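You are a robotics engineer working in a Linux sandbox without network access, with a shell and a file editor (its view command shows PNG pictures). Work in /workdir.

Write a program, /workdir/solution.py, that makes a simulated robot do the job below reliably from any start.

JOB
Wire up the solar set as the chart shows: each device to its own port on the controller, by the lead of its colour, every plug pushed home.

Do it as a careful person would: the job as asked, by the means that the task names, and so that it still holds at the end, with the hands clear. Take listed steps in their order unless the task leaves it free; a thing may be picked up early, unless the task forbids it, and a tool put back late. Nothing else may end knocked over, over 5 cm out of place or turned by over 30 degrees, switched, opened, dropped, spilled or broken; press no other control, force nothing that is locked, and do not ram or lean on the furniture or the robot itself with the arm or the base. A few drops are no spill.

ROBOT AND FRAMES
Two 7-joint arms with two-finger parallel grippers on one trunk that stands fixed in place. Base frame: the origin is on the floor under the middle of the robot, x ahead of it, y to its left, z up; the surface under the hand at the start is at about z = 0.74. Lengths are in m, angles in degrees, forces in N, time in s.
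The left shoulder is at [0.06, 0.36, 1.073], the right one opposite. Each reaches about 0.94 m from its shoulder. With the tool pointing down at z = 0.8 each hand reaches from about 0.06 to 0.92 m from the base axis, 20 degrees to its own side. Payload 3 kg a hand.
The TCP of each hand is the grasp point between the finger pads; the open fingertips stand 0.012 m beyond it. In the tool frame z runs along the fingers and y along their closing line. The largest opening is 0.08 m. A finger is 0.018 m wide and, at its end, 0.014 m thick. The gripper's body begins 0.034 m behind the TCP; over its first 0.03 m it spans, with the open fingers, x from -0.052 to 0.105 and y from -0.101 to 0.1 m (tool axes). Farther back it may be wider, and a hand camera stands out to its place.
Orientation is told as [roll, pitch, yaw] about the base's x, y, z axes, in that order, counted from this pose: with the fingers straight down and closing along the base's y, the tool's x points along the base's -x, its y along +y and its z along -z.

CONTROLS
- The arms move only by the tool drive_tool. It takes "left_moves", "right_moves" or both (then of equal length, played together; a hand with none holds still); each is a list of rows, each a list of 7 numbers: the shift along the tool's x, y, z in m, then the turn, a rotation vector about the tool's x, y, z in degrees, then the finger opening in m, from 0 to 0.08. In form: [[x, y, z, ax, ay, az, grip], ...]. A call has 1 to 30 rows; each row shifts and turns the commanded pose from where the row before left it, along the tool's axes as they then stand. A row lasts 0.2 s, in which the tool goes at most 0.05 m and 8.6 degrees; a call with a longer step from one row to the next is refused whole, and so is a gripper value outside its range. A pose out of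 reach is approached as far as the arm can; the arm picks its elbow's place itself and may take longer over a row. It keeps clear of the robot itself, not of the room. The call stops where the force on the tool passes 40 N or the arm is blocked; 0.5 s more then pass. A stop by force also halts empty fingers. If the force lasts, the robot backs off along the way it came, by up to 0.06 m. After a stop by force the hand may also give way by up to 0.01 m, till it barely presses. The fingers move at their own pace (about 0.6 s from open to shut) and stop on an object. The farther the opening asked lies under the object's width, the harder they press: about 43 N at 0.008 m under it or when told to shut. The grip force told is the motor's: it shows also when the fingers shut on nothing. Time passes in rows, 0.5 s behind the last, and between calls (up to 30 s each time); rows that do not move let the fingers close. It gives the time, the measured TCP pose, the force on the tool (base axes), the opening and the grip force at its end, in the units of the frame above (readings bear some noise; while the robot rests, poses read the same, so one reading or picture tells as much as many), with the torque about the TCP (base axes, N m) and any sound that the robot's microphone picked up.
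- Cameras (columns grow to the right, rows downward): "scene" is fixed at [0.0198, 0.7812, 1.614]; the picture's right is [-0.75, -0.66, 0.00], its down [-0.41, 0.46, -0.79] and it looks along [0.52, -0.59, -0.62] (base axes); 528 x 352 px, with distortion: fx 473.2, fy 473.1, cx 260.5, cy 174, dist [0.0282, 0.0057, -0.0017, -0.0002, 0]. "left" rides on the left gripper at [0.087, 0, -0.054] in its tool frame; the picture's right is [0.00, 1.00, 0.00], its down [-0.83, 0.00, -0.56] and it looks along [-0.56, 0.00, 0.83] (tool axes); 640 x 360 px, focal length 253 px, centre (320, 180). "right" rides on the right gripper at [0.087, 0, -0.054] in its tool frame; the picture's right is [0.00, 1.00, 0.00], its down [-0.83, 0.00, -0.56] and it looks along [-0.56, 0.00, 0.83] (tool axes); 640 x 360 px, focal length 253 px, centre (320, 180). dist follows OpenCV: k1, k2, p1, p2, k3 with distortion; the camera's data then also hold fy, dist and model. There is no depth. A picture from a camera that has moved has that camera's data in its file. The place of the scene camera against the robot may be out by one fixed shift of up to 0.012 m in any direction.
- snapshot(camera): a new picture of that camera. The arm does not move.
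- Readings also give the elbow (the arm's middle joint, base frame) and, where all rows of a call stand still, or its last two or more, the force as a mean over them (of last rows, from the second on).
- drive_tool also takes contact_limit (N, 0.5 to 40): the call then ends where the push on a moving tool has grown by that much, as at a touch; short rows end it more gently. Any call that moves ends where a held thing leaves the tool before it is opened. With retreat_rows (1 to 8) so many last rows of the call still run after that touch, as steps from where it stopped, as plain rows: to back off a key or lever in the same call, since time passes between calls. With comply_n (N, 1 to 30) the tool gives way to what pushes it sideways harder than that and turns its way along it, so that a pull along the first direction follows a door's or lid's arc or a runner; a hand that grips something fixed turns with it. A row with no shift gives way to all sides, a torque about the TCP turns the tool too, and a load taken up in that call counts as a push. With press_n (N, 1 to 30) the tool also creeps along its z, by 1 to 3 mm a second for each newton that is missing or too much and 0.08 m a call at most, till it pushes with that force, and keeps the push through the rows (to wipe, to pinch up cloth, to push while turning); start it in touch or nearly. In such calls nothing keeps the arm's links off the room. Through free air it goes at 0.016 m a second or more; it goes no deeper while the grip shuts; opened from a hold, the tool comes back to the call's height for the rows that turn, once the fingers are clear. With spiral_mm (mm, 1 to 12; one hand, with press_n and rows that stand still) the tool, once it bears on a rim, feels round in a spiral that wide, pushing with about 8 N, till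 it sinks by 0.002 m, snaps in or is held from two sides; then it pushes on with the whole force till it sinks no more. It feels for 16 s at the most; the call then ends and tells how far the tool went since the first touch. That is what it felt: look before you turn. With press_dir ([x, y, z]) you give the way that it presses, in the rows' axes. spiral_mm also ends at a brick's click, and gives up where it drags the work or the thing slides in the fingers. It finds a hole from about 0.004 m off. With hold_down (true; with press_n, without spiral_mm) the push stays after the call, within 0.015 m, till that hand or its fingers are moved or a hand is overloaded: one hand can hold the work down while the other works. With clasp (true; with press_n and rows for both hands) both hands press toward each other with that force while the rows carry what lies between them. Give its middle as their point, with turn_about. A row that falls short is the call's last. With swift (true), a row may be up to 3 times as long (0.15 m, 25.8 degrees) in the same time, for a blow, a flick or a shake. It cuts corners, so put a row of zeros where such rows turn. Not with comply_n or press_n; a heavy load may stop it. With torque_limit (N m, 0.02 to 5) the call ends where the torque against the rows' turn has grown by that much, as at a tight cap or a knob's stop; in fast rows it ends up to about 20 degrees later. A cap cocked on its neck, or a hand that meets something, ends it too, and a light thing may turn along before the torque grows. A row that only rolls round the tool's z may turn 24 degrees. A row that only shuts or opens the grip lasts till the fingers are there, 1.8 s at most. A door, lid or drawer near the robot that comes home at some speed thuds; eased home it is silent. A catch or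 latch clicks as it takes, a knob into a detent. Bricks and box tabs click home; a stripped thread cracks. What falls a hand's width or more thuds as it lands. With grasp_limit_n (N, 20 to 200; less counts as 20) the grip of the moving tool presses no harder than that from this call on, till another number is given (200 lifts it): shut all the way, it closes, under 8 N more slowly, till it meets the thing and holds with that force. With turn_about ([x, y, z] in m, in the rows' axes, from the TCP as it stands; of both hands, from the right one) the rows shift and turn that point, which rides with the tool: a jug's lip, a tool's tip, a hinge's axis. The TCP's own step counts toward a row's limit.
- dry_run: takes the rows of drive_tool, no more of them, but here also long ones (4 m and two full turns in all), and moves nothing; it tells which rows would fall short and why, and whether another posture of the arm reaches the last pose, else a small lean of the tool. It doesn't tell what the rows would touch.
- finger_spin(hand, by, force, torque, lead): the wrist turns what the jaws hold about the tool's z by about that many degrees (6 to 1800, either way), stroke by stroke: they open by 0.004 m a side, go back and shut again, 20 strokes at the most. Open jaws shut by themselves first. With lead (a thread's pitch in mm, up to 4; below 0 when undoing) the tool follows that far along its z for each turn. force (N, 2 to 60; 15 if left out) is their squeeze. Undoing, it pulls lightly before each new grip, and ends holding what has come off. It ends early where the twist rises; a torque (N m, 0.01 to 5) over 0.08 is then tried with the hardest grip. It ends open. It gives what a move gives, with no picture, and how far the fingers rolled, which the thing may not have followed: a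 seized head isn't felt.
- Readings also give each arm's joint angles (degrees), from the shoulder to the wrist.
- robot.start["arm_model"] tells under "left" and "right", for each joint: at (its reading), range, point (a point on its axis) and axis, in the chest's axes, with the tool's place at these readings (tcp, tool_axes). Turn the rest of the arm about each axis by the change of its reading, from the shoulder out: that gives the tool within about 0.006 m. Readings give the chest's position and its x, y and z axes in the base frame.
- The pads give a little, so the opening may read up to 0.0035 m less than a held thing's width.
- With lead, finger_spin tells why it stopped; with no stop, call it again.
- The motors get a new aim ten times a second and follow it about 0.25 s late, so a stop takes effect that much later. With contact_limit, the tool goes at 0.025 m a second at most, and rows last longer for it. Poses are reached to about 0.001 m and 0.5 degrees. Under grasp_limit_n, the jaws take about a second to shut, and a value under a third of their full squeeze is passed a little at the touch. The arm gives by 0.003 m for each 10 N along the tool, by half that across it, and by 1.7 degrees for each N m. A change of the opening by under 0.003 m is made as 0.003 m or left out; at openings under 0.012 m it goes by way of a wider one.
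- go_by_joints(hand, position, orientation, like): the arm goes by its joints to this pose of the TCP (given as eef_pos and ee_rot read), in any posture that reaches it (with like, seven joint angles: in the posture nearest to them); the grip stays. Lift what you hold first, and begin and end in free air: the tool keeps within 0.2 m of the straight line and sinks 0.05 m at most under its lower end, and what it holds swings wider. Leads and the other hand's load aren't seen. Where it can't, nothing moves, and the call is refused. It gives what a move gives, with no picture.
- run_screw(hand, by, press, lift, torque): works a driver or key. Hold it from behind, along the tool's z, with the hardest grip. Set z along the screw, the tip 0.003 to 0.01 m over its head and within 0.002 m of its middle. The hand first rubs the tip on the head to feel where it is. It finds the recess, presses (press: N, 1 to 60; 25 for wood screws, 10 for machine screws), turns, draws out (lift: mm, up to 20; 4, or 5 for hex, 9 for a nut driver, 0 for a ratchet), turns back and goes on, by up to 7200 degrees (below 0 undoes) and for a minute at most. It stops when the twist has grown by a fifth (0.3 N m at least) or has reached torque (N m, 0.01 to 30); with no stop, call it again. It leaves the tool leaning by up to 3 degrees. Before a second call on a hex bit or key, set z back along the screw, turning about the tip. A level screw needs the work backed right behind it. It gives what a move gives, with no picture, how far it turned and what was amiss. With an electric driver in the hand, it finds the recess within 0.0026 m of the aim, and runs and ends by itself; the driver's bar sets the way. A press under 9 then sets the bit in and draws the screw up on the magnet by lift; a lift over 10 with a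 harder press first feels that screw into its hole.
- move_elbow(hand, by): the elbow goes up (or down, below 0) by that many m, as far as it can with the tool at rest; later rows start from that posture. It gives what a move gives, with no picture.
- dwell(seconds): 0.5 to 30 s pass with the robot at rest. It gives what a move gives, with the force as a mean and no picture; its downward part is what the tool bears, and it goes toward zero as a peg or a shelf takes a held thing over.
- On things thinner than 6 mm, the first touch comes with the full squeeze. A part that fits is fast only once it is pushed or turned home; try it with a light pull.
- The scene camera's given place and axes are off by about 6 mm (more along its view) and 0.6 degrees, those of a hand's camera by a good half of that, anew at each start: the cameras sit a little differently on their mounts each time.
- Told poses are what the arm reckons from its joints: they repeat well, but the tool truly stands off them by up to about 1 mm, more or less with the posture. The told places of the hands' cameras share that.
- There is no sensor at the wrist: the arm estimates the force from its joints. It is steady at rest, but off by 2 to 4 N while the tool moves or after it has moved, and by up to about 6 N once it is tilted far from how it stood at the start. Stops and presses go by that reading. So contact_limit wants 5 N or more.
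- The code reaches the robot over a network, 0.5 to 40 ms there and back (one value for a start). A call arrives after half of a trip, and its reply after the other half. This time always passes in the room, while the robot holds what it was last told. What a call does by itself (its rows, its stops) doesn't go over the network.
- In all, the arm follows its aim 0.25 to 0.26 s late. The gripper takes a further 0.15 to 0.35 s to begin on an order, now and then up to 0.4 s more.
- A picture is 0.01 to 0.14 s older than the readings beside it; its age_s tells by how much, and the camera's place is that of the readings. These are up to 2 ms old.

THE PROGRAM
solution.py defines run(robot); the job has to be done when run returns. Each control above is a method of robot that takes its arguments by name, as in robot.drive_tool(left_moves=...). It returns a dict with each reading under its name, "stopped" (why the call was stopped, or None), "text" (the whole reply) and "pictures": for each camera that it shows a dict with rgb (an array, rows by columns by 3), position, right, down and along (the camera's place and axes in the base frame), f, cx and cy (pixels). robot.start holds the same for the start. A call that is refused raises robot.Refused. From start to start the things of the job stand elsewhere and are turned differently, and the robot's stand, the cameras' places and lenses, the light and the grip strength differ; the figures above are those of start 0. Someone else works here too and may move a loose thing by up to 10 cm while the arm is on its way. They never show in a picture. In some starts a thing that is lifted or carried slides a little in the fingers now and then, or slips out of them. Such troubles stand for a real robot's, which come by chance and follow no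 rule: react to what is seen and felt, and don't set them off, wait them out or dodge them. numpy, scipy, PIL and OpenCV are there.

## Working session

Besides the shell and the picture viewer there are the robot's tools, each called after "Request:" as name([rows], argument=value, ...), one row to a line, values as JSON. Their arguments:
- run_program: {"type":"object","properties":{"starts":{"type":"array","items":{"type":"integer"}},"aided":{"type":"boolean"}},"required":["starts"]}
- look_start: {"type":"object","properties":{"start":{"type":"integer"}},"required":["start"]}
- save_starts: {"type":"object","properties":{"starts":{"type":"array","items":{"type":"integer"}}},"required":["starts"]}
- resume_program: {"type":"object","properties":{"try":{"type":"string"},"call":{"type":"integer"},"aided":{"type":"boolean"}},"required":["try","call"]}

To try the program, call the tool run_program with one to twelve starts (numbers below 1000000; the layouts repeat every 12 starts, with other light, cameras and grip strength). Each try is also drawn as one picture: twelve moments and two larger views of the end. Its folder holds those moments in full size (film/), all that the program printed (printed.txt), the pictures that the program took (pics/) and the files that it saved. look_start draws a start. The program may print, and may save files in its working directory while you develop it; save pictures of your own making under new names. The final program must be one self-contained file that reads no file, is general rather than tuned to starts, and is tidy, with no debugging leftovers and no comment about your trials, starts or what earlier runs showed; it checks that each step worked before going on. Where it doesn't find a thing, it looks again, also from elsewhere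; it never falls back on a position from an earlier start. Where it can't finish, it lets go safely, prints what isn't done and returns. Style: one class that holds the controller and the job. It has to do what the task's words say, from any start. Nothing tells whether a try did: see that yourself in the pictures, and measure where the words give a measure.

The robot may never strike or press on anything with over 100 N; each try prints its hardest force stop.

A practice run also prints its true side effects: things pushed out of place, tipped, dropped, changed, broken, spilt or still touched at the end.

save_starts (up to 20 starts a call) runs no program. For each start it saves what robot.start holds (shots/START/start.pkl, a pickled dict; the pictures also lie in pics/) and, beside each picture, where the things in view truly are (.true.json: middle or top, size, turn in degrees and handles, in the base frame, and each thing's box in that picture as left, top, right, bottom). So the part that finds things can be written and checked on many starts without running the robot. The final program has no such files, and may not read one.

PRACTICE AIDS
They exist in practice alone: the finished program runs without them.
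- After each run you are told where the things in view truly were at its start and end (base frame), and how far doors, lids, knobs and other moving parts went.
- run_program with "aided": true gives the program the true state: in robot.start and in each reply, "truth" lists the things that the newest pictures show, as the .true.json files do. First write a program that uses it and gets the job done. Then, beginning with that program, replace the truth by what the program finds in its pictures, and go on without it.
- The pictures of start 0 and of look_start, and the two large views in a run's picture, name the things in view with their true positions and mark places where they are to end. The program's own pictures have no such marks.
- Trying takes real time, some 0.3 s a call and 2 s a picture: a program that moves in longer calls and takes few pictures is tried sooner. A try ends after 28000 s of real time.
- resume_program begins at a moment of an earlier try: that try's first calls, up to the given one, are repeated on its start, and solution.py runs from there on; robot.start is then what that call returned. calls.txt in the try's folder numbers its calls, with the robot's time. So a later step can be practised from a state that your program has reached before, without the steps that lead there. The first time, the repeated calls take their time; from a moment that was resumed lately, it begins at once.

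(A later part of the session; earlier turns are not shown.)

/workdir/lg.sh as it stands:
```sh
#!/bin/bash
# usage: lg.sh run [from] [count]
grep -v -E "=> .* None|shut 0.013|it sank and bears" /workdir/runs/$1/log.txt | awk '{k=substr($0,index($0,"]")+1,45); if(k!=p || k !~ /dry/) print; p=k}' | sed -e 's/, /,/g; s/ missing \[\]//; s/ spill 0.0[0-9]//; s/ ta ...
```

View /workdir/v/a.png

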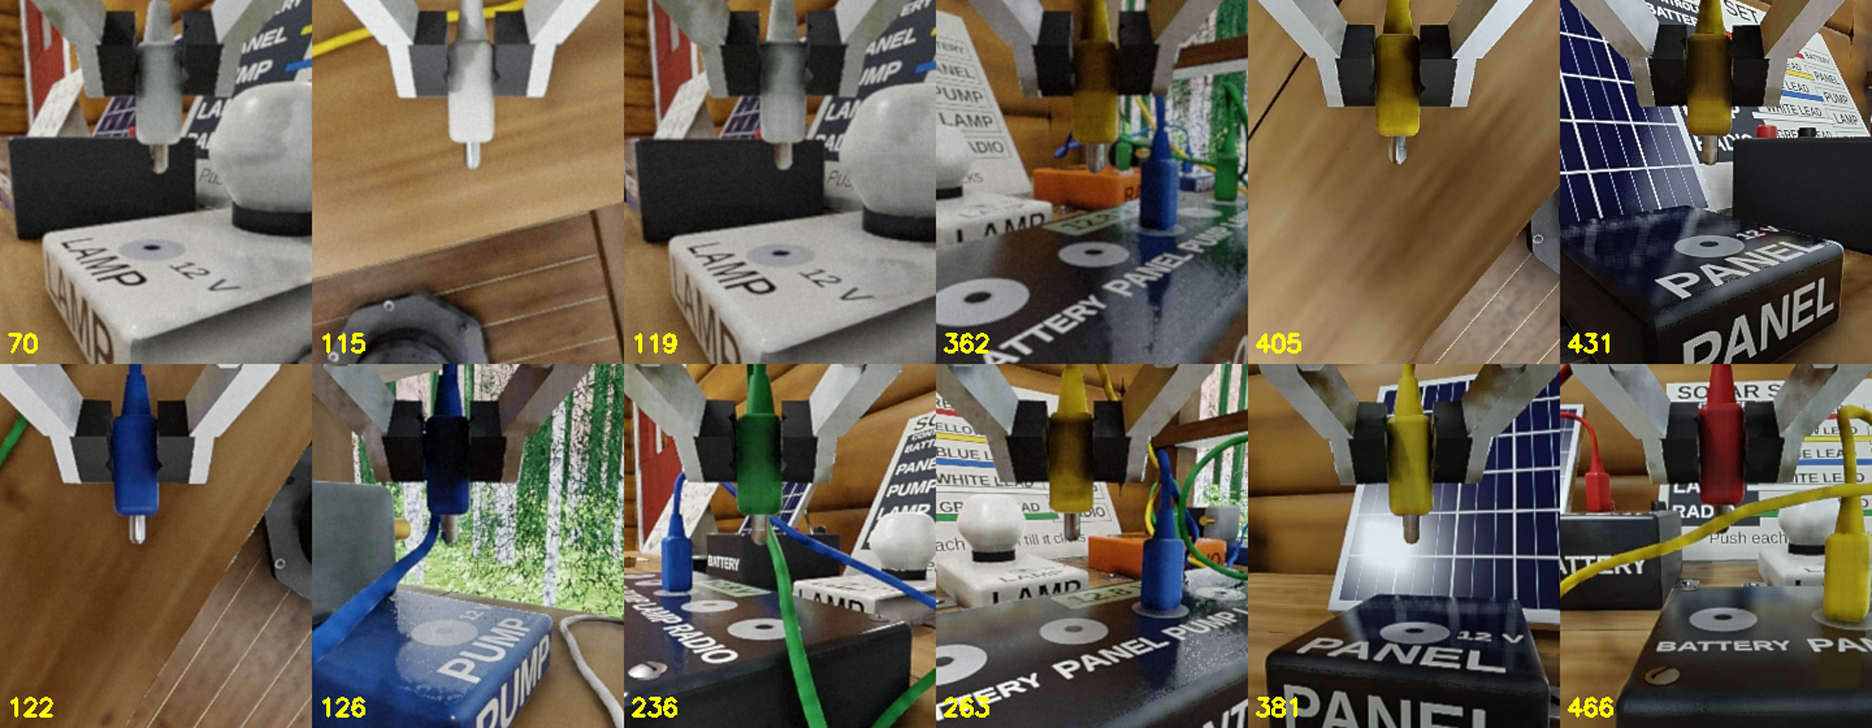

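```bash
cd /workdir/dev; for s in 10 8; do /workdir/lg.sh 008_start$s 1 400 150 | grep -v "held prior.*fill \(0.9\|1.0\)" | grep -v -E "SURVEY|=>|dry" | head -42; echo; done
```

```text
[46 61s] set True [ 0.6749 -0.1305  0.7763] {'red': [146,180,71],'yellow': [146,350,33],'blue': [145,-350,26],'white': [145,0,29],'green': [145,-180,4
[56 82s] TRANSFER blue left [37,169,7] style cable 0.124 to [-140,45,7] @-64 gcost 4.9 cost 9.0
[60 90s] shut 0.0023 43.3
[75 118s] CONNECT ('blue','port') right [-128,50,7] style (-45,0,0.005,0.003) 0.03 gcost 2.0 cost 6.3 yaw 122->-15
[92 156s] press True tip [0.9,1.4,-8.9] 12.7s F [-1.7,-0.1,0.6]
[104 178s] TRANSFER blue right [93,174,7] style (-20,15,0.005,0.003) to [35,-280,7] @-58 gcost 3.3 cost 5.0
[130 226s] CONNECT ('blue','device') right [34,-274,7] style (-45,15,0.005,0.003) 0.036 gcost 7.1 cost 9.2 yaw 125->25
[148 261s] press False tip [1.5,0.8,-4.4] 11.4s F [-8.1,1.8,29.5]
[149 263s] move failed right off [0.9,-0.4,-16.4] 0 -1 goal [ 0.8088 -0.4859  0.8249] 25 F [-0.5,-1.8,0.6] q [-25.9,52.4,21.0,89.9,64.6,13.1,-102.8]
[154 277s] press False tip [0.1,1.1,-3.6] 11.5s F [-7.4,1.4,30.3]
[155 278s] move failed right off [1.7,-0.0,-13.7] 0 -1 goal [ 0.8088 -0.4859  0.8248] 25 F [-0.1,-1.0,-0.7] q [-25.7,52.1,20.8,90.0,62.8,13.0,-100.9]
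[160 294s] press False tip [0.2,1.0,-4.1] 13.2s F [-9.5,2.8,30.0]
[161 296s] move failed right off [0.8,0.3,-14.3] -1 0 goal [ 0.8088 -0.4859  0.8245] 25 F [0.4,-1.3,0.7] q [-27.0,52.5,22.7,90.4,62.4,11.4,-101.4]
[176 326s] CONNECT ('blue','device') right [21,-298,7] style (-45,0,0.009,0.0055) 0.03 gcost 4.9 cost 6.2 yaw 205->25
[178 334s]  {} STOP stopped in row 10 (right hand): the arm was blocked; the commanded pose is now the measure []
[178 334s] move failed right off [1.0,1.6,87.2] 0 0 goal [ 0.6879 -0.4322  0.8051] 205 F [-0.3,-0.2,0.6] q [-34.0,37.5,12.2,110.1,-94.8,-26.2,-129.1]
[178 334s] pick failed fill 0.96 [-108.3,446.8,-0.0]
[189 356s] CONNECT ('blue','device') right [21,-298,7] style (-40,0,0.009,0.0055) 0.03 gcost 5.5 cost 7.2 yaw 206->25
[206 401s] press False tip [3.0,-4.2,1.2] 17.4s F [1.0,3.9,8.8]
[211 422s] press False tip [-9.0,-4.5,1.5] 17.3s F [5.3,-1.6,9.3]
[216 438s] press False tip [9.7,0.9,-1.6] 11.0s F [-0.1,1.1,2.8]
[233 476s] CONNECT ('green','device') right [-134,152,7] style (-40,0,0.009,0.003) 0.03 gcost 2.9 cost 7.0 yaw 69->40
[249 502s] press True tip [2.3,0.3,-8.1] 3.9s F [2.5,-0.8,3.9]
[261 525s] TRANSFER green right [-74,116,7] style (0,0,0.0,0.003) to [-65,-380,7] @-161 gcost 0.7 cost 4.3
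[271 539s] held prior [0.1,0.0,7.7] fit [1.6,0.0,8.0] 90.7 true [1.4,-1.1,7.7] fill 0.89 tail 0.50
[286 568s] CONNECT ('green','port') right [-66,-382,7] style (-40,-15,0.009,0.003) 0.036 gcost 5.7 cost 20.0 yaw 11->90
[297 586s]  {} STOP stopped in row 20 (right hand): the arm was blocked (forearm on something outside); the co []
[297 586s] move failed right off [-0.4,-0.4,36.9] 1 0 goal [ 0.6748 -0.23    0.8402] 90 F [-0.1,-1.3,1.7] q [-62.1,76.3,72.5,110.6,-30.5,43.0,-77.0]
[312 615s] CONNECT ('green','port') right [-61,-389,7] style (-45,0,0.009,0.003) 0.03 gcost 3.2 cost 17.3 yaw 8->85
[328 639s]  {'press_n': 25,'spiral_mm': 5} STOP stopped in row 8 (right hand): the arm was blocked (forearm on something outside); the com ['the right
[328 639s] press True tip [1.7,-0.4,-12.3] 4.1s F [-4.1,-3.5,5.5]
[335 650s] move failed left off [14.1,29.6,-0.7] 0 -2 goal [ 0.5735 -0.0705  0.9907] 0 F [-0.5,-1.0,0.4] q [163.7,-71.0,-92.2,84.0,-61.6,93.7,68.0]
[335 650s] move failed right off [-1.5,-0.5,-0.4] 0 0 goal [ 0.6924 -0.4205  0.9815] 0 F [-1.2,-0.5,0.8] q [-35.1,44.6,44.5,75.7,-26.8,95.9,9.9]
[336 651s] move failed left off [1.9,1.6,-37.4] 0 0 goal [ 0.5876 -0.0409  1.0398] 0 F [-0.4,-0.4,1.3] q [163.8,-68.3,-93.3,83.3,-59.0,93.3,67.0]
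[346 679s] CONNECT ('yellow','port') right [-107,-204,7] style (-45,-15,0.009,0.0055) 0.036 gcost 4.1 cost 8.3 yaw 238->-70
[348 688s]  {} STOP stopped in row 16 (right hand): the arm was blocked; the commanded pose is now the measure []
[348 688s] move failed right off [0.2,2.4,0.4] 0 0 goal [ 0.5655 -0.3428  0.8051] 238 F [-0.5,-2.0,1.6] q [-56.4,55.0,39.8,112.6,-144.6,-23.2,-122.3]
[348 688s] pick failed fill 0.66 spill 0.13 [91.1,79.0,19.1]
[363 712s] CONNECT ('yellow','port') right [-106,-204,7] style (-45,-15,0.005,0.003) 0.029 gcost 3.9 cost 8.5 yaw 237->-35
[365 720s]  {} STOP stopped in row 16 (right hand): the arm was blocked; the commanded pose is now the measure []
[365 720s] move failed right off [0.3,4.9,9.7] 1 0 goal [ 0.5669 -0.3393  0.8026] 237 F [0.6,-1.3,1.4] q [-57.8,55.4,42.6,112.8,-148.0,-22.2,-118.2]
[365 720s] pick failed fill 0.66 spill 0.12 [89.3,80.9,22.8]

[46 61s] set True [ 0.6754 -0.1788  0.7764] {'red': [144,180,70],'yellow': [144,350,32],'blue': [146,-350,26],'white': [145,0,28],'green': [146,-180,4
[56 83s] CONNECT ('white','device') right [-10,-198,7] style (-45,0,0.009,0.003) 0.03 gcost 3.4 cost 5.6 yaw -78->60
[66 97s] held prior [9.7,0.0,10.7] fit None None true [7.3,0.1,10.6] fill 0.57 tail 0.83
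[69 104s] pick failed fill 0.57 [3.2,2.4,49.9]
[79 121s] CONNECT ('white','device') right [-6,-198,7] style (-45,0,0.009,0.003) 0.03 gcost 3.7 cost 5.9 yaw -79->60
[89 134s] held prior [8.8,0.0,10.9] fit None None true [7.2,0.5,10.1] fill 0.57 tail 0.70
[92 142s] pick failed fill 0.57 [2.8,3.2,49.1]
[102 160s] CONNECT ('white','device') right [-4,-197,7] style (-45,0,0.009,0.003) 0.023 gcost 4.1 cost 6.4 yaw -80->60
[112 174s] held prior [8.8,0.0,10.7] fit None None true [6.8,0.1,10.1] fill 0.56 tail 0.81
[115 181s] pick failed fill 0.56 [3.2,2.4,49.4]
[125 199s] CONNECT ('blue','port') left [8,230,7] style (-45,0,0.009,0.003) 0.03 gcost 2.5 cost 7.7 yaw -254->0
[143 234s] press True tip [0.5,-1.0,-8.9] 3.7s F [1.6,-0.9,-1.0]
[155 253s] CONNECT ('blue','device') right [70,236,7] style (-45,0,0.009,0.003) 0.03 gcost 1.3 cost 5.0 yaw 185->20
[172 285s] press True tip [-0.8,-0.9,-9.2] 4.0s F [-2.6,2.8,4.1]
[184 308s] CONNECT ('green','port') right [-120,184,7] style (-45,0,0.005,0.0055) 0.03 gcost 1.9 cost 9.1 yaw 94->45
[199 333s] press True tip [-0.2,-0.6,-8.9] 4.0s F [0.7,1.5,-1.1]
[211 354s] CONNECT ('green','device') right [-59,118,7] style (-40,0,0.009,0.0055) 0.03 gcost 3.3 cost 12.9 yaw 99->-70
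[225 376s] held prior [9.8,0.0,13.5] fit [11.7,0.0,13.5] 48.8 true [9.5,0.7,13.8] fill 0.79 spill 0.12
[227 384s] press True tip [1.0,-1.6,-9.7] 5.1s F [-0.3,0.6,3.6]
[239 403s] CONNECT ('yellow','port') right [-138,-85,7] style (-50,-15,0.009,0.0055) 0.036 gcost 6.9 cost 11.6 yaw -84->-60
[252 422s] held prior [11.8,0.0,12.6] fit None None true [9.7,0.4,13.0] fill 0.13 tail 0.77
[266 450s] CONNECT ('yellow','port') right [-135,-83,7] style (-45,0,0.009,0.0055) 0.03 gcost 8.3 cost 12.8 yaw -87->-45
[279 470s] held prior [9.5,0.0,12.8] fit None None true [6.0,-0.2,10.5] fill 0.55 tail 0.84
[293 498s] CONNECT ('yellow','port') right [-134,-83,11] style (-45,-15,0.009,0.003) 0.036 gcost 6.4 cost 9.4 yaw 255->-40
[295 509s]  {} STOP stopped in row 17 (right hand): the arm was blocked (forearm on something outside); the co []
[295 509s] move failed right off [0.1,0.1,73.7] 0 0 goal [ 0.5416 -0.2709  0.8096] 255 F [-1.9,-0.2,-1.0] q [-86.0,79.6,81.1,139.2,-76.1,49.9,-208.6]
[295 509s] pick failed fill 0.89 [131.5,-113.3,-4.3]
[306 528s] CONNECT ('red','device') left [-166,104,7] style (-40,-15,0.005,0.003) 0.036 gcost 1.3 cost 4.1 yaw 29->10
[321 552s] press True tip [0.2,-1.2,-8.9] 4.0s F [0.4,-0.2,2.2]
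[333 569s] CONNECT ('white','device') right [-2,-197,7] style (-45,0,0.009,0.003) 0.023 gcost 4.0 cost 10.8 yaw -80->-60
[343 583s] held prior [9.3,0.0,10.8] fit None None true [7.4,-0.1,10.8] fill 0.60 tail 0.80
[346 590s] pick failed fill 0.60 [1.9,2.7,50.1]
[356 607s] CONNECT ('white','device') right [0,-195,7] style (-45,0,0.009,0.003) 0.023 gcost 4.8 cost 11.4 yaw -81->-60
[366 621s] held prior [9.6,0.0,11.3] fit None None true [7.5,-0.2,11.0] fill 0.58 tail 0.76
[369 628s] pick failed fill 0.58 [3.1,2.7,49.7]
[379 644s] CONNECT ('white','device') right [1,-195,7] style (-45,0,0.009,0.003) 0.023 gcost 4.6 cost 11.4 yaw -80->-60
[389 657s] held prior [8.8,0.0,10.3] fit None None true [5.8,0.4,9.8] fill 0.57 tail 0.79
[392 665s] pick failed fill 0.57 [4.1,2.6,50.6]
[402 681s] CONNECT ('yellow','port') right [-133,-83,12] style (-45,0,0.009,0.003) 0.03 gcost 6.2 cost 10.6 yaw -89->-45
[415 701s] held prior [14.1,0.0,10.5] fit None None true [11.0,0.5,11.6] fill 0.46 tail 0.81
[429 728s] CONNECT ('yellow','port') right [-132,-82,12] style (-45,-15,0.009,0.003) 0.036 gcost 6.0 cost 10.4 yaw 250->-65
[445 760s] held prior [15.0,0.0,9.6] fit None None true [13.2,0.2,9.6] fill 0.54 tail 0.67
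```

```bash
cd /workdir; cat mk.sh; cat lg.sh; wc -l src/*; cat src/a_head.py
```

```text
#!/bin/bash
cd /workdir
if [ "$1" = final ]; then cat src/a_head.py src/b_job.py > solution.py; else cat src/a_head.py src/b_job.py src/z_debug.py > solution.py; fi
python3 -m py_compile solution.py && wc -l solution.py
#!/bin/bash
# usage: lg.sh run [from] [count]
grep -v -E "=> .* None|shut 0.013|it sank and bears" /workdir/runs/$1/log.txt | awk '{k=substr($0,index($0,"]")+1,45); if(k!=p || k !~ /dry/) print; p=k}' | sed -e 's/, /,/g; s/ missing \[\]//; s/ spill 0.0[0-9]//; s/ tail \(0.9[0-9]\|1.00\)//; s/ open 0.013[0-9]//; s/drive_tool //; s/    / /' | cut -c1-${4:-190} | tail -n +${2:-1} | head -${3:-80}
  386 src/a_head.py
  654 src/b_job.py
   76 src/z_debug.py
 1116 total
"""Wires up the solar set: five leads, each from its device to that device's port on the controller."""
import itertools
from types import SimpleNamespace as Record

import cv2
import numpy as np
from scipy import ndimage
from scipy.optimize import least_squares
from scipy.spatial.transform import Rotation

# The chart, row by row. The controller's ports bear the same names from left to right.
CHART = {'red': 'battery', 'yellow': 'panel', 'blue': 'pump', 'white': 'lamp', 'green': 'radio'}
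COLOURS = tuple(CHART)
ORDER = ('white', 'blue', 'green', 'yellow', 'red')
HANDS = ('left', 'right')
SIDE = {'left': 1, 'right': -1}
UP = np.array([0.0, 0.0, 1.0])

# The set. Boxes are (x0, x1, y0, y1, z1) from a device's socket, with the lead colours found on them.
PORT_PITCH, PORT_HEIGHT = 0.044, 0.0365
CONTROLLER = (-0.048, 0.048, -0.111, 0.111, 0.0)
DEVICES = {
    'panel': [((-0.028, 0.068, -0.038, 0.038, 0.0), 'white'), ((0.085, 0.2, -0.09, 0.09, 0.18), 'white blue')],
    'battery': [((-0.028, 0.118, -0.049, 0.049, 0.0), 'white'), ((0.08, 0.118, -0.04, 0.04, 0.02), 'white red')],
    'lamp': [((-0.028, 0.098, -0.043, 0.043, 0.0), 'white'), ((0.035, 0.09, -0.027, 0.027, 0.075), 'white')],
    'radio': [((-0.028, 0.098, -0.05, 0.05, 0.0), 'white yellow red'), ((0.06, 0.09, -0.045, -0.02, 0.015), 'white')],
    'pump': [((-0.028, 0.118, -0.041, 0.041, 0.0), 'white blue'), ((0.04, 0.13, -0.05, 0.05, 0.055), 'white blue yellow')]}
BENCH = (-0.2, 0.135, -0.48, 0.465)     # the free table top around the controller: x0, x1, y0, y1
SURROUNDINGS = [(0.28, 0.6, -0.6, 0.9, 0.4), (-0.4, 0.6, -0.8, -0.52, 0.25), (-0.2, 0.3, 0.465, 0.9, 0.028)]
WOOD = np.array([174.0, 140.0, 92.0])

# A plug, from the middle of its body; its first axis points to the pin.
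HALF_WIDTH, HALF_LENGTH, PIN_TIP, TAIL, CABLE_RADIUS = 0.007, 0.015, 0.024, 0.028, 0.002
PLUG_BODY = np.array(list(itertools.product((-HALF_LENGTH, HALF_LENGTH), *[(-HALF_WIDTH, HALF_WIDTH)] * 2)))
PLUG_TAIL = np.array([(x, y * half, z * half) for x, half in ((-TAIL, 0.0022), (-0.012, 0.0042)) for y in (-1, 1) for z in (-1, 1)])
LYING_SLACK = (0.01, 0.01, 1e-5, 1e-3, 1e-3, 0.4)

# The hand in its tool frame, as boxes (x0, x1, y0, y1, z0, z1); a finger's y counts from its pad.
CAMERA = np.array([0.087, 0.0, -0.054])
GAZE = np.array([-0.563, 0.0, 0.826])
FINGER = np.array([(-0.009, 0.009, 0.0, 0.014, -0.006, 0.012), (-0.01, 0.01, 0.0, 0.02, -0.02, -0.006),
                   (-0.0105, 0.0105, 0.0, 0.027, -0.036, -0.02)])
PALM = np.array([(-0.019, 0.019, -0.092, 0.092, -0.05, -0.034), (-0.026, 0.026, -0.102, 0.102, -0.075, -0.045),
                 (-0.033, 0.033, -0.102, 0.102, -0.125, -0.07), (-0.054, -0.03, -0.016, 0.016, -0.085, -0.044),
                 (0.073, 0.093, -0.014, 0.014, -0.08, -0.046), (0.09, 0.101, -0.014, 0.014, -0.08, -0.056),
                 (0.1, 0.11, -0.014, 0.014, -0.08, -0.064), (0.02, 0.1, -0.014, 0.014, -0.1, -0.065),
                 (-0.055, 0.055, -0.055, 0.055, -0.28, -0.125)])


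# ---------------------------------------------------------------------------------------------- geometry

def unit(vector):
    return np.asarray(vector, float) / np.linalg.norm(vector, axis=-1, keepdims=True)


def bearing(vector):
    return float(np.degrees(np.arctan2(vector[1], vector[0])))


def heading(degrees):
    return np.array([np.cos(np.radians(degrees)), np.sin(np.radians(degrees)), 0.0])


def wrapped(degrees, middle=0.0):
    return (degrees - middle + 180.0) % 360.0 - 180.0 + middle


def attitude(yaw, tilt):
    """Tool axes as columns. A positive tilt leans the fingers toward the yaw's heading, camera low."""
    cy, sy, ct, st = np.cos(np.radians(yaw)), np.sin(np.radians(yaw)), np.cos(np.radians(tilt)), np.sin(np.radians(tilt))
    return np.array([[-cy * ct, -sy, cy * st], [-sy * ct, cy, sy * st], [-st, 0.0, -ct]])


def plug_axes(axis, side=None):
    """A plug's axes as columns; unless told otherwise it rests on a face."""
    if side is None:
        side = np.cross(UP, axis) if abs(axis[2]) < 0.99 else (0.0, 1.0, 0.0)
    top = unit(np.cross(axis, side))
    return np.column_stack([axis, np.cross(top, axis), top])


def corners(box):
    return np.array(list(itertools.product(box[0:2], box[2:4], box[4:6])))


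def box_distance(points, boxes):
    """Signed distance from each point to the nearest of the boxes."""
    out = np.maximum(boxes[:, 0::2] - points[..., None, :], points[..., None, :] - boxes[:, 1::2])
    return (np.linalg.norm(np.maximum(out, 0.0), axis=-1) + np.minimum(out.max(-1), 0.0)).min(-1)


def finger_boxes(inner, outer):
    """The room both fingers take while the opening goes from inner to outer."""
    one = FINGER + np.array([0, 0, inner / 2, outer / 2, 0, 0])
    return np.vstack([one, one[:, [0, 1, 3, 2, 4, 5]] * [1, 1, -1, -1, 1, 1]])


def edge_points(boxes, spacing=0.012):
    """Points along the edges of boxes."""
    points = []
    for box in boxes:
        for k in range(3):
            spans = [box[0:2], box[2:4], box[4:6]]
            spans[k] = np.linspace(*spans[k], int(np.ptp(spans[k]) / spacing) + 2)
            points += itertools.product(*spans)
    return np.unique(np.array(points), axis=0)


# ---------------------------------------------------------------------------------------------- pictures

def project(view, points):
    local = (np.asarray(points) - view.position) @ view.axes.T
    return view.centre + view.f * local[..., :2] / np.maximum(local[..., 2:], 0.01)


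def rays(view, pixels):
    flat = (np.asarray(pixels) - view.centre) / view.f
    return unit(np.concatenate([flat, np.ones_like(flat[..., :1])], -1) @ view.axes)


def sample(view, image, points, outside=0.0):
    """The values of one of the view's images where a grid of points appears."""
    pixels = project(view, points).astype(np.float32)
    return cv2.remap(image, pixels[..., 0], pixels[..., 1], cv2.INTER_LINEAR, borderValue=(outside,) * 4)


def level_grid(x0, x1, y0, y1, z, step):
    return np.stack(np.broadcast_arrays(np.arange(x0, x1, step)[:, None], np.arange(y0, y1, step), z), -1)


def remount(view, mount):
    """Moves a view's camera from its told place by the error of its mount (shift and turn, camera axes)."""
    view.position = view.told_position + mount[:3] @ view.told_axes
    view.axes = Rotation.from_rotvec(mount[3:]).as_matrix() @ view.told_axes
    return view


def paint(view, image, points, value, rim=2):
    """Fills the outline of a convex solid in one of the view's images."""
    if ((points - view.position) @ view.axes[2]).max() > 0.02:
        hull = cv2.convexHull(np.round(project(view, points)).astype(np.int32))
        cv2.fillConvexPoly(image, hull, value)
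        cv2.polylines(image, [hull], True, value, 2 * rim)


def outline_distance(view, points, pixels):
    """How many pixels each pixel lies outside the outline of a convex solid."""
    seen = project(view, points)
    hull = seen[cv2.convexHull(seen.astype(np.float32), returnPoints=False)[:, 0]]
    edges = np.roll(hull, -1, 0) - hull
    normals = unit(np.column_stack([edges[:, 1], -edges[:, 0]]))
    return (pixels @ normals.T - (hull * normals).sum(1)).max(1)


def colour_shares(rgb, on_wood):
    """For each lead colour, how much each pixel of a white-balanced picture is of it, from 0 to 1."""
    r, g, b = cv2.split(rgb)
    least, most = cv2.min(cv2.min(r, g), b), cv2.max(cv2.max(r, g), b)

    def ramp(value, low, high):
        return np.clip((value - low) / (high - low), 0.0, 1.0).astype(np.float32)

    def away_from(share):       # wood blends with green into yellow and with blue into grey
        return 1 - ramp(cv2.dilate(share, np.ones((3, 3))), 0.0, 0.4)

    blue = ramp(np.minimum(b - r, 2 * (b - g)) / (b + 30) + 0.12 * on_wood, 0.14, 0.38)
    green = ramp(np.minimum(g - r, 1.4 * (g - b)) / (g + 30), 0.04, 0.26)
    return {'red': ramp((r - g - 1.2 * np.abs(g - b)) / (r + 45), 0.1, 0.34), 'blue': blue, 'green': green,
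            'yellow': ramp((g - b - 1.4 * np.abs(r - g)) / (g + 30), 0.13, 0.32) * away_from(green),
            'white': ramp(least / (most + 1), 0.72, 0.86) * ramp(least, 125, 175) * away_from(blue)}


def ring_score(grey):
    """How much a top view at 1 mm a pixel looks like a socket's ring and hole around each pixel."""
    grey = cv2.GaussianBlur(grey, (0, 0), 0.8)
    slope = (cv2.Sobel(grey, -1, 1, 0) + 1j * cv2.Sobel(grey, -1, 0, 1)) / 8
    slope /= np.sqrt(np.abs(slope) ** 2 + 2.25)
    offset = np.arange(-15, 16) + 1j * np.arange(-15, 16)[:, None]
    score = 1.0
    for radius, fold in ((12.0, 2), (3.5, 1)):
        band = np.exp(-0.5 * ((np.abs(offset) - radius) / 0.8) ** 2)
        kernel, field = band / band.sum() * np.exp(1j * fold * np.angle(offset)), slope ** fold
        score = score * np.clip(cv2.filter2D(field.real.astype(np.float32), -1, kernel.real)
                                + cv2.filter2D(field.imag.astype(np.float32), -1, kernel.imag), 0, 1)
    return np.sqrt(score)


def ring_map(view, grid):
    grey = view.rgb.min(2)
    return ring_score(sample(view, grey, grid)) * sample(view, np.ones_like(grey), grid)


def find_rings(view, centre):
    """The pixels at which a view shows sockets, on low tops and on tall ones."""
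    found = []
    for height in (-0.004, 0.029):
        grid = level_grid(centre[0] - 0.06, centre[0] + 0.22, centre[1] - 0.45, centre[1] + 0.45, centre[2] + height, 0.001)
        score = ring_map(view, grid)
        peaks = (score == cv2.dilate(score, np.ones((15, 15)))) & (score > 0.7)
        for i, j in np.argwhere(peaks[1:-1, 1:-1]) + 1:
            shift = [(a - c) / (2 * a - 4 * b + 2 * c - 1e-9) for a, b, c in (score[i - 1:i + 2, j], score[i, j - 1:j + 2])]
            found.append((score[i, j], project(view, grid[i, j] + 0.001 * np.array(shift + [0]))))
    rings = []
    for _, pixel in sorted(found, key=lambda peak: -peak[0]):
        if all(np.linalg.norm(pixel - other) > 5 for other in rings):
            rings.append(pixel)
    return rings


def adjust_bundle(views, centre):
    """The sockets seen in several views, and with them the mount error of each hand's camera."""
    sights = [(k, pixel) for k, view in enumerate(views) for pixel in view.rings]
    owner, pixels = np.array([k for k, _ in sights]), np.array([pixel for _, pixel in sights])
    origins = np.array([views[k].position for k in owner])
    ways = np.array([rays(views[k], pixel) for k, pixel in sights])
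    heights = centre[2] + np.arange(-0.022, 0.048, 0.002)
    hits = origins + ways * ((heights[:, None] - origins[:, 2]) / ways[:, 2])[..., None]
    near = np.exp(-0.5 * (np.linalg.norm(hits[:, :, None] - hits[:, None], axis=-1) / 0.007) ** 2)
    label, points = np.full(len(sights), -1), []
    while len(points) < 2 * len(CHART):
        free = label < 0
        support = (near * free).sum(2) * free
        level, seed = np.unravel_index(support.argmax(), support.shape)
        if support[level, seed] < 2.2:
            break
        members = free & (near[level, seed] > 0.03)
        label[members] = len(points)
        points.append(hits[level, members].mean(0))

    def misfit(x):
        errors = [x[:12] / np.tile([0.004] * 3 + [0.006] * 3, 2)]
        for k, view in enumerate(views):
            remount(view, x[:12].reshape(2, 6)[HANDS.index(view.hand)])
            used = (owner == k) & (label >= 0)
            errors.append(2 * (project(view, x[12:].reshape(-1, 3)[label[used]]) - pixels[used]).ravel())
        return np.concatenate(errors)

    x = least_squares(misfit, np.r_[np.zeros(12), np.ravel(points)], loss='soft_l1', x_scale=0.003).x
    return dict(zip(HANDS, x[:12].reshape(2, 6))), x[12:].reshape(-1, 3)


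def known(view, colour, height):
    """Where a view would show something of this colour at this height, and nothing else of it."""
    return (view.cover < height) & ~view.lookalike[colour]


def fit_plug(views, colour, centre, axes, slack):
    """Moves a plug until its outline fits the views. slack: how far it may shift along and turn about its axes."""
    slack = np.asarray(slack, float)
    plug = Record(colour=colour, centre=centre, axes=axes, fill=0.0, spill=1.0, tail=0.0, views=0)

    def placed(x):
        turned = axes @ Rotation.from_rotvec(x[3:6] * slack[3:]).as_matrix()
        return centre + axes @ (x[:3] * slack[:3]), turned

    def distances(view, pixels, middle, turned):
        return [outline_distance(view, middle + part @ turned.T, pixels) for part in (PLUG_BODY, PLUG_TAIL)]

    def misfit(x):
        errors, pose = [x], placed(x)
        for view, pixels, shares, _ in patches:
            outside = np.minimum(*distances(view, pixels, *pose)) - 0.6 * x[6]
            errors.append(0.5 - 0.5 * np.tanh(outside / 1.3) - shares)
        return np.concatenate(errors)

    x = np.zeros(7)
    for _ in range(2):
        patches, (middle, turned) = [], placed(x)
        for view in views:
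            scale = view.f / max((middle - view.position) @ view.axes[2], 0.05)
            reach = np.arange(-int(0.045 * scale), int(0.045 * scale) + 1)
            pixels = np.stack(np.meshgrid(reach, reach), -1).reshape(-1, 2) + np.round(project(view, middle)).astype(int)
            body, tail = distances(view, pixels, middle, turned)
            use = ((pixels >= 0) & (pixels < view.rgb.shape[1::-1])).all(1)
            use[use] = known(view, colour, middle[2])[pixels[use, 1], pixels[use, 0]]
            if (body < 0).any() and use[body < 0].mean() > 0.6:
                use &= (body < 0.007 * scale) | (tail < 0)
                patches.append((view, pixels[use], view.shares[colour][pixels[use, 1], pixels[use, 0]], scale))
        if not patches:
            return plug
        x = least_squares(misfit, x, max_nfev=15, ftol=1e-3).x
    plug.centre, plug.axes = placed(x)
    marks = []
    for view, pixels, shares, scale in patches:
        body, tail = distances(view, pixels, plug.centre, plug.axes)
        zones = (body < -0.001 * scale, (body > 0.002 * scale) & (tail > 0.002 * scale), (tail < 0) & (body > 0.002 * scale))
        marks.append([(shares[zone].sum() + 0.5) / (zone.sum() + 1) for zone in zones])
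    plug.fill, plug.spill, plug.tail = np.mean(marks, 0)
    plug.views = len(patches)
    return plug


def agreed_share(views, colour, grid):
    """The least share of a colour that the views show on a level grid, and how many of them see each point."""
    least, count = np.ones(grid.shape[:2], np.float32), np.zeros(grid.shape[:2], int)
    for view in views:
        seen = sample(view, known(view, colour, grid[0, 0, 2]).astype(np.float32), grid) > 0.5
        least = np.where(seen, np.minimum(least, sample(view, view.shares[colour], grid)), least)
        count += seen
    return least * (count > 0), count


def find_plugs(views, colour, area, heights):
    """The loose plugs of a colour over an area, the clearest first."""
    step, seeds = 0.002, []
    disc = cv2.getStructuringElement(cv2.MORPH_ELLIPSE, (7, 7)).astype(np.float32)
    for level, height in enumerate(heights):
        grid = level_grid(*area, height, step)
        share, count = agreed_share(views, colour, grid)
        core = cv2.filter2D(share * (count > (level > 0)), -1, disc / disc.sum())
        blobs, number = ndimage.label(core > 0.62)
        for k in range(1, number + 1):
            blob = blobs == k
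            peak = np.unravel_index((cv2.GaussianBlur(core * blob, (0, 0), 3.0) * blob).argmax(), blob.shape)
            seeds.append((core[blob].sum() * 0.8 ** level, grid[peak]))
    plugs, tried = [], []
    for _, seed in sorted(seeds, key=lambda entry: -entry[0]):
        if len(tried) >= 6 or any(np.linalg.norm((seed - other) * [1, 1, 0.4]) < 0.014 for other in tried):
            continue
        tried.append(seed)
        ways = np.array([heading(angle) for angle in range(0, 360, 10)])
        spokes = agreed_share(views, colour, seed + ways[:, None] * np.arange(0.008, 0.03, 0.002)[:, None])[0].mean(1)
        axis = ways[(spokes + np.roll(spokes, 18) + 0.5 * np.roll(spokes, 1) + 0.5 * np.roll(spokes, -1)).argmax()]
        fits = [fit_plug(views, colour, seed, plug_axes(sign * axis), (0.01, 0.01, 0.003, 0.02, 0.1, 0.5)) for sign in (1, -1)]
        plug = max(fits, key=lambda fit: fit.fill - fit.spill + 0.5 * fit.tail)
        if plug.fill > 0.7 and plug.spill < 0.35 and all(np.linalg.norm((plug.centre - other.centre) * [1, 1, 0.4]) > 0.012 for other in plugs):
            if plug.centre[2] < heights[0] + 0.0045 and abs(plug.axes[2, 0]) < 0.17:
                level = plug_axes(heading(bearing(plug.axes[:, 0])))
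                plug = fit_plug(views, colour, np.r_[plug.centre[:2], heights[0]], level, LYING_SLACK)
            plugs.append(plug)
    return sorted(plugs, key=lambda fit: fit.spill - fit.fill - 0.5 * fit.tail)


def find_cables(views, area, table):
    """For each colour, the points at which all views agree on it: on the table, and in the air above it."""
    bits = 1 << np.arange(len(COLOURS), dtype=np.uint8)
    packed = []
    for view in views:
        shown = sum(bit * (cv2.dilate(view.shares[c], np.ones((3, 3))) > 0.45).astype(np.uint8) for bit, c in zip(bits, COLOURS))
        plain = sum(bit * (~view.lookalike[c]).astype(np.uint8) for bit, c in zip(bits, COLOURS))
        packed.append((shown, plain, np.zeros_like(shown)))
    clouds = {colour: [] for colour in COLOURS}
    for level, height in enumerate(np.arange(table + 0.003, table + 0.17, 0.004)):
        points = level_grid(*area, height, 0.002 if level == 0 else 0.003).reshape(-1, 3)
        denied, once, twice, fresh = np.zeros((4, len(points)), np.uint8)
        places = []
        for view, (shown, plain, explained) in zip(views, packed):
            pixels = np.round(project(view, points)).astype(int)
            inside = np.clip(pixels, 0, np.array(view.rgb.shape[1::-1]) - 1)
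            place = (inside[:, 1], inside[:, 0])
            seen = plain[place] * ((inside == pixels).all(1) & (view.cover[place] < height))
            denied |= seen & ~shown[place]
            twice |= once & seen
            once |= seen
            fresh |= seen & ~explained[place]
            places.append(place)
        present = twice & fresh & ~denied
        for bit, colour in zip(bits, COLOURS):
            clouds[colour].append(points[present & bit > 0])
            for (rows, columns), (_, _, explained) in zip(places, packed) if level == 0 else ():
                marks = np.zeros_like(explained)
                marks[rows[present & bit > 0], columns[present & bit > 0]] = bit
                explained |= cv2.dilate(marks, np.ones((5, 5)))
    return {colour: thinned(np.vstack(points)) for colour, points in clouds.items()}


def thinned(points, cell=0.005):
    """One point for each occupied cell."""
    _, group, count = np.unique(np.floor(points / cell), axis=0, return_inverse=True, return_counts=True)
    return np.column_stack([np.bincount(group.ravel(), points[:, k], len(count)) for k in range(3)]) / count[:, None]


def trace_cable(views, plug, table, step=0.006):
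    """Follows a plug's cable over the table: its points from the plug's tail on."""
    point = np.r_[(plug.centre - TAIL * plug.axes[:, 0])[:2], table + 0.004]
    paths = [(0.0, bearing(-plug.axes[:, 0]), [point])]
    turns = np.arange(-24, 25, 6)
    for _ in range(45):
        ahead = np.array([[path[-1] + step * heading(angle + turn) for turn in turns] for _, angle, path in paths])
        share = agreed_share(views, plug.colour, ahead)[0]
        gains = np.array([score for score, _, _ in paths])[:, None] + share - 0.3 - (turns / 45) ** 2
        paths = [(gains[i, j], paths[i][1] + turns[j], paths[i][2] + [ahead[i, j]])
                 for i, j in zip(*np.unravel_index(np.argsort(-gains, axis=None)[:40], gains.shape))]
    points = np.array(paths[0][2])
    share = agreed_share(views, plug.colour, points[None])[0][0]
    return points[:np.cumsum(share - 0.2).argmax() + 1]
```

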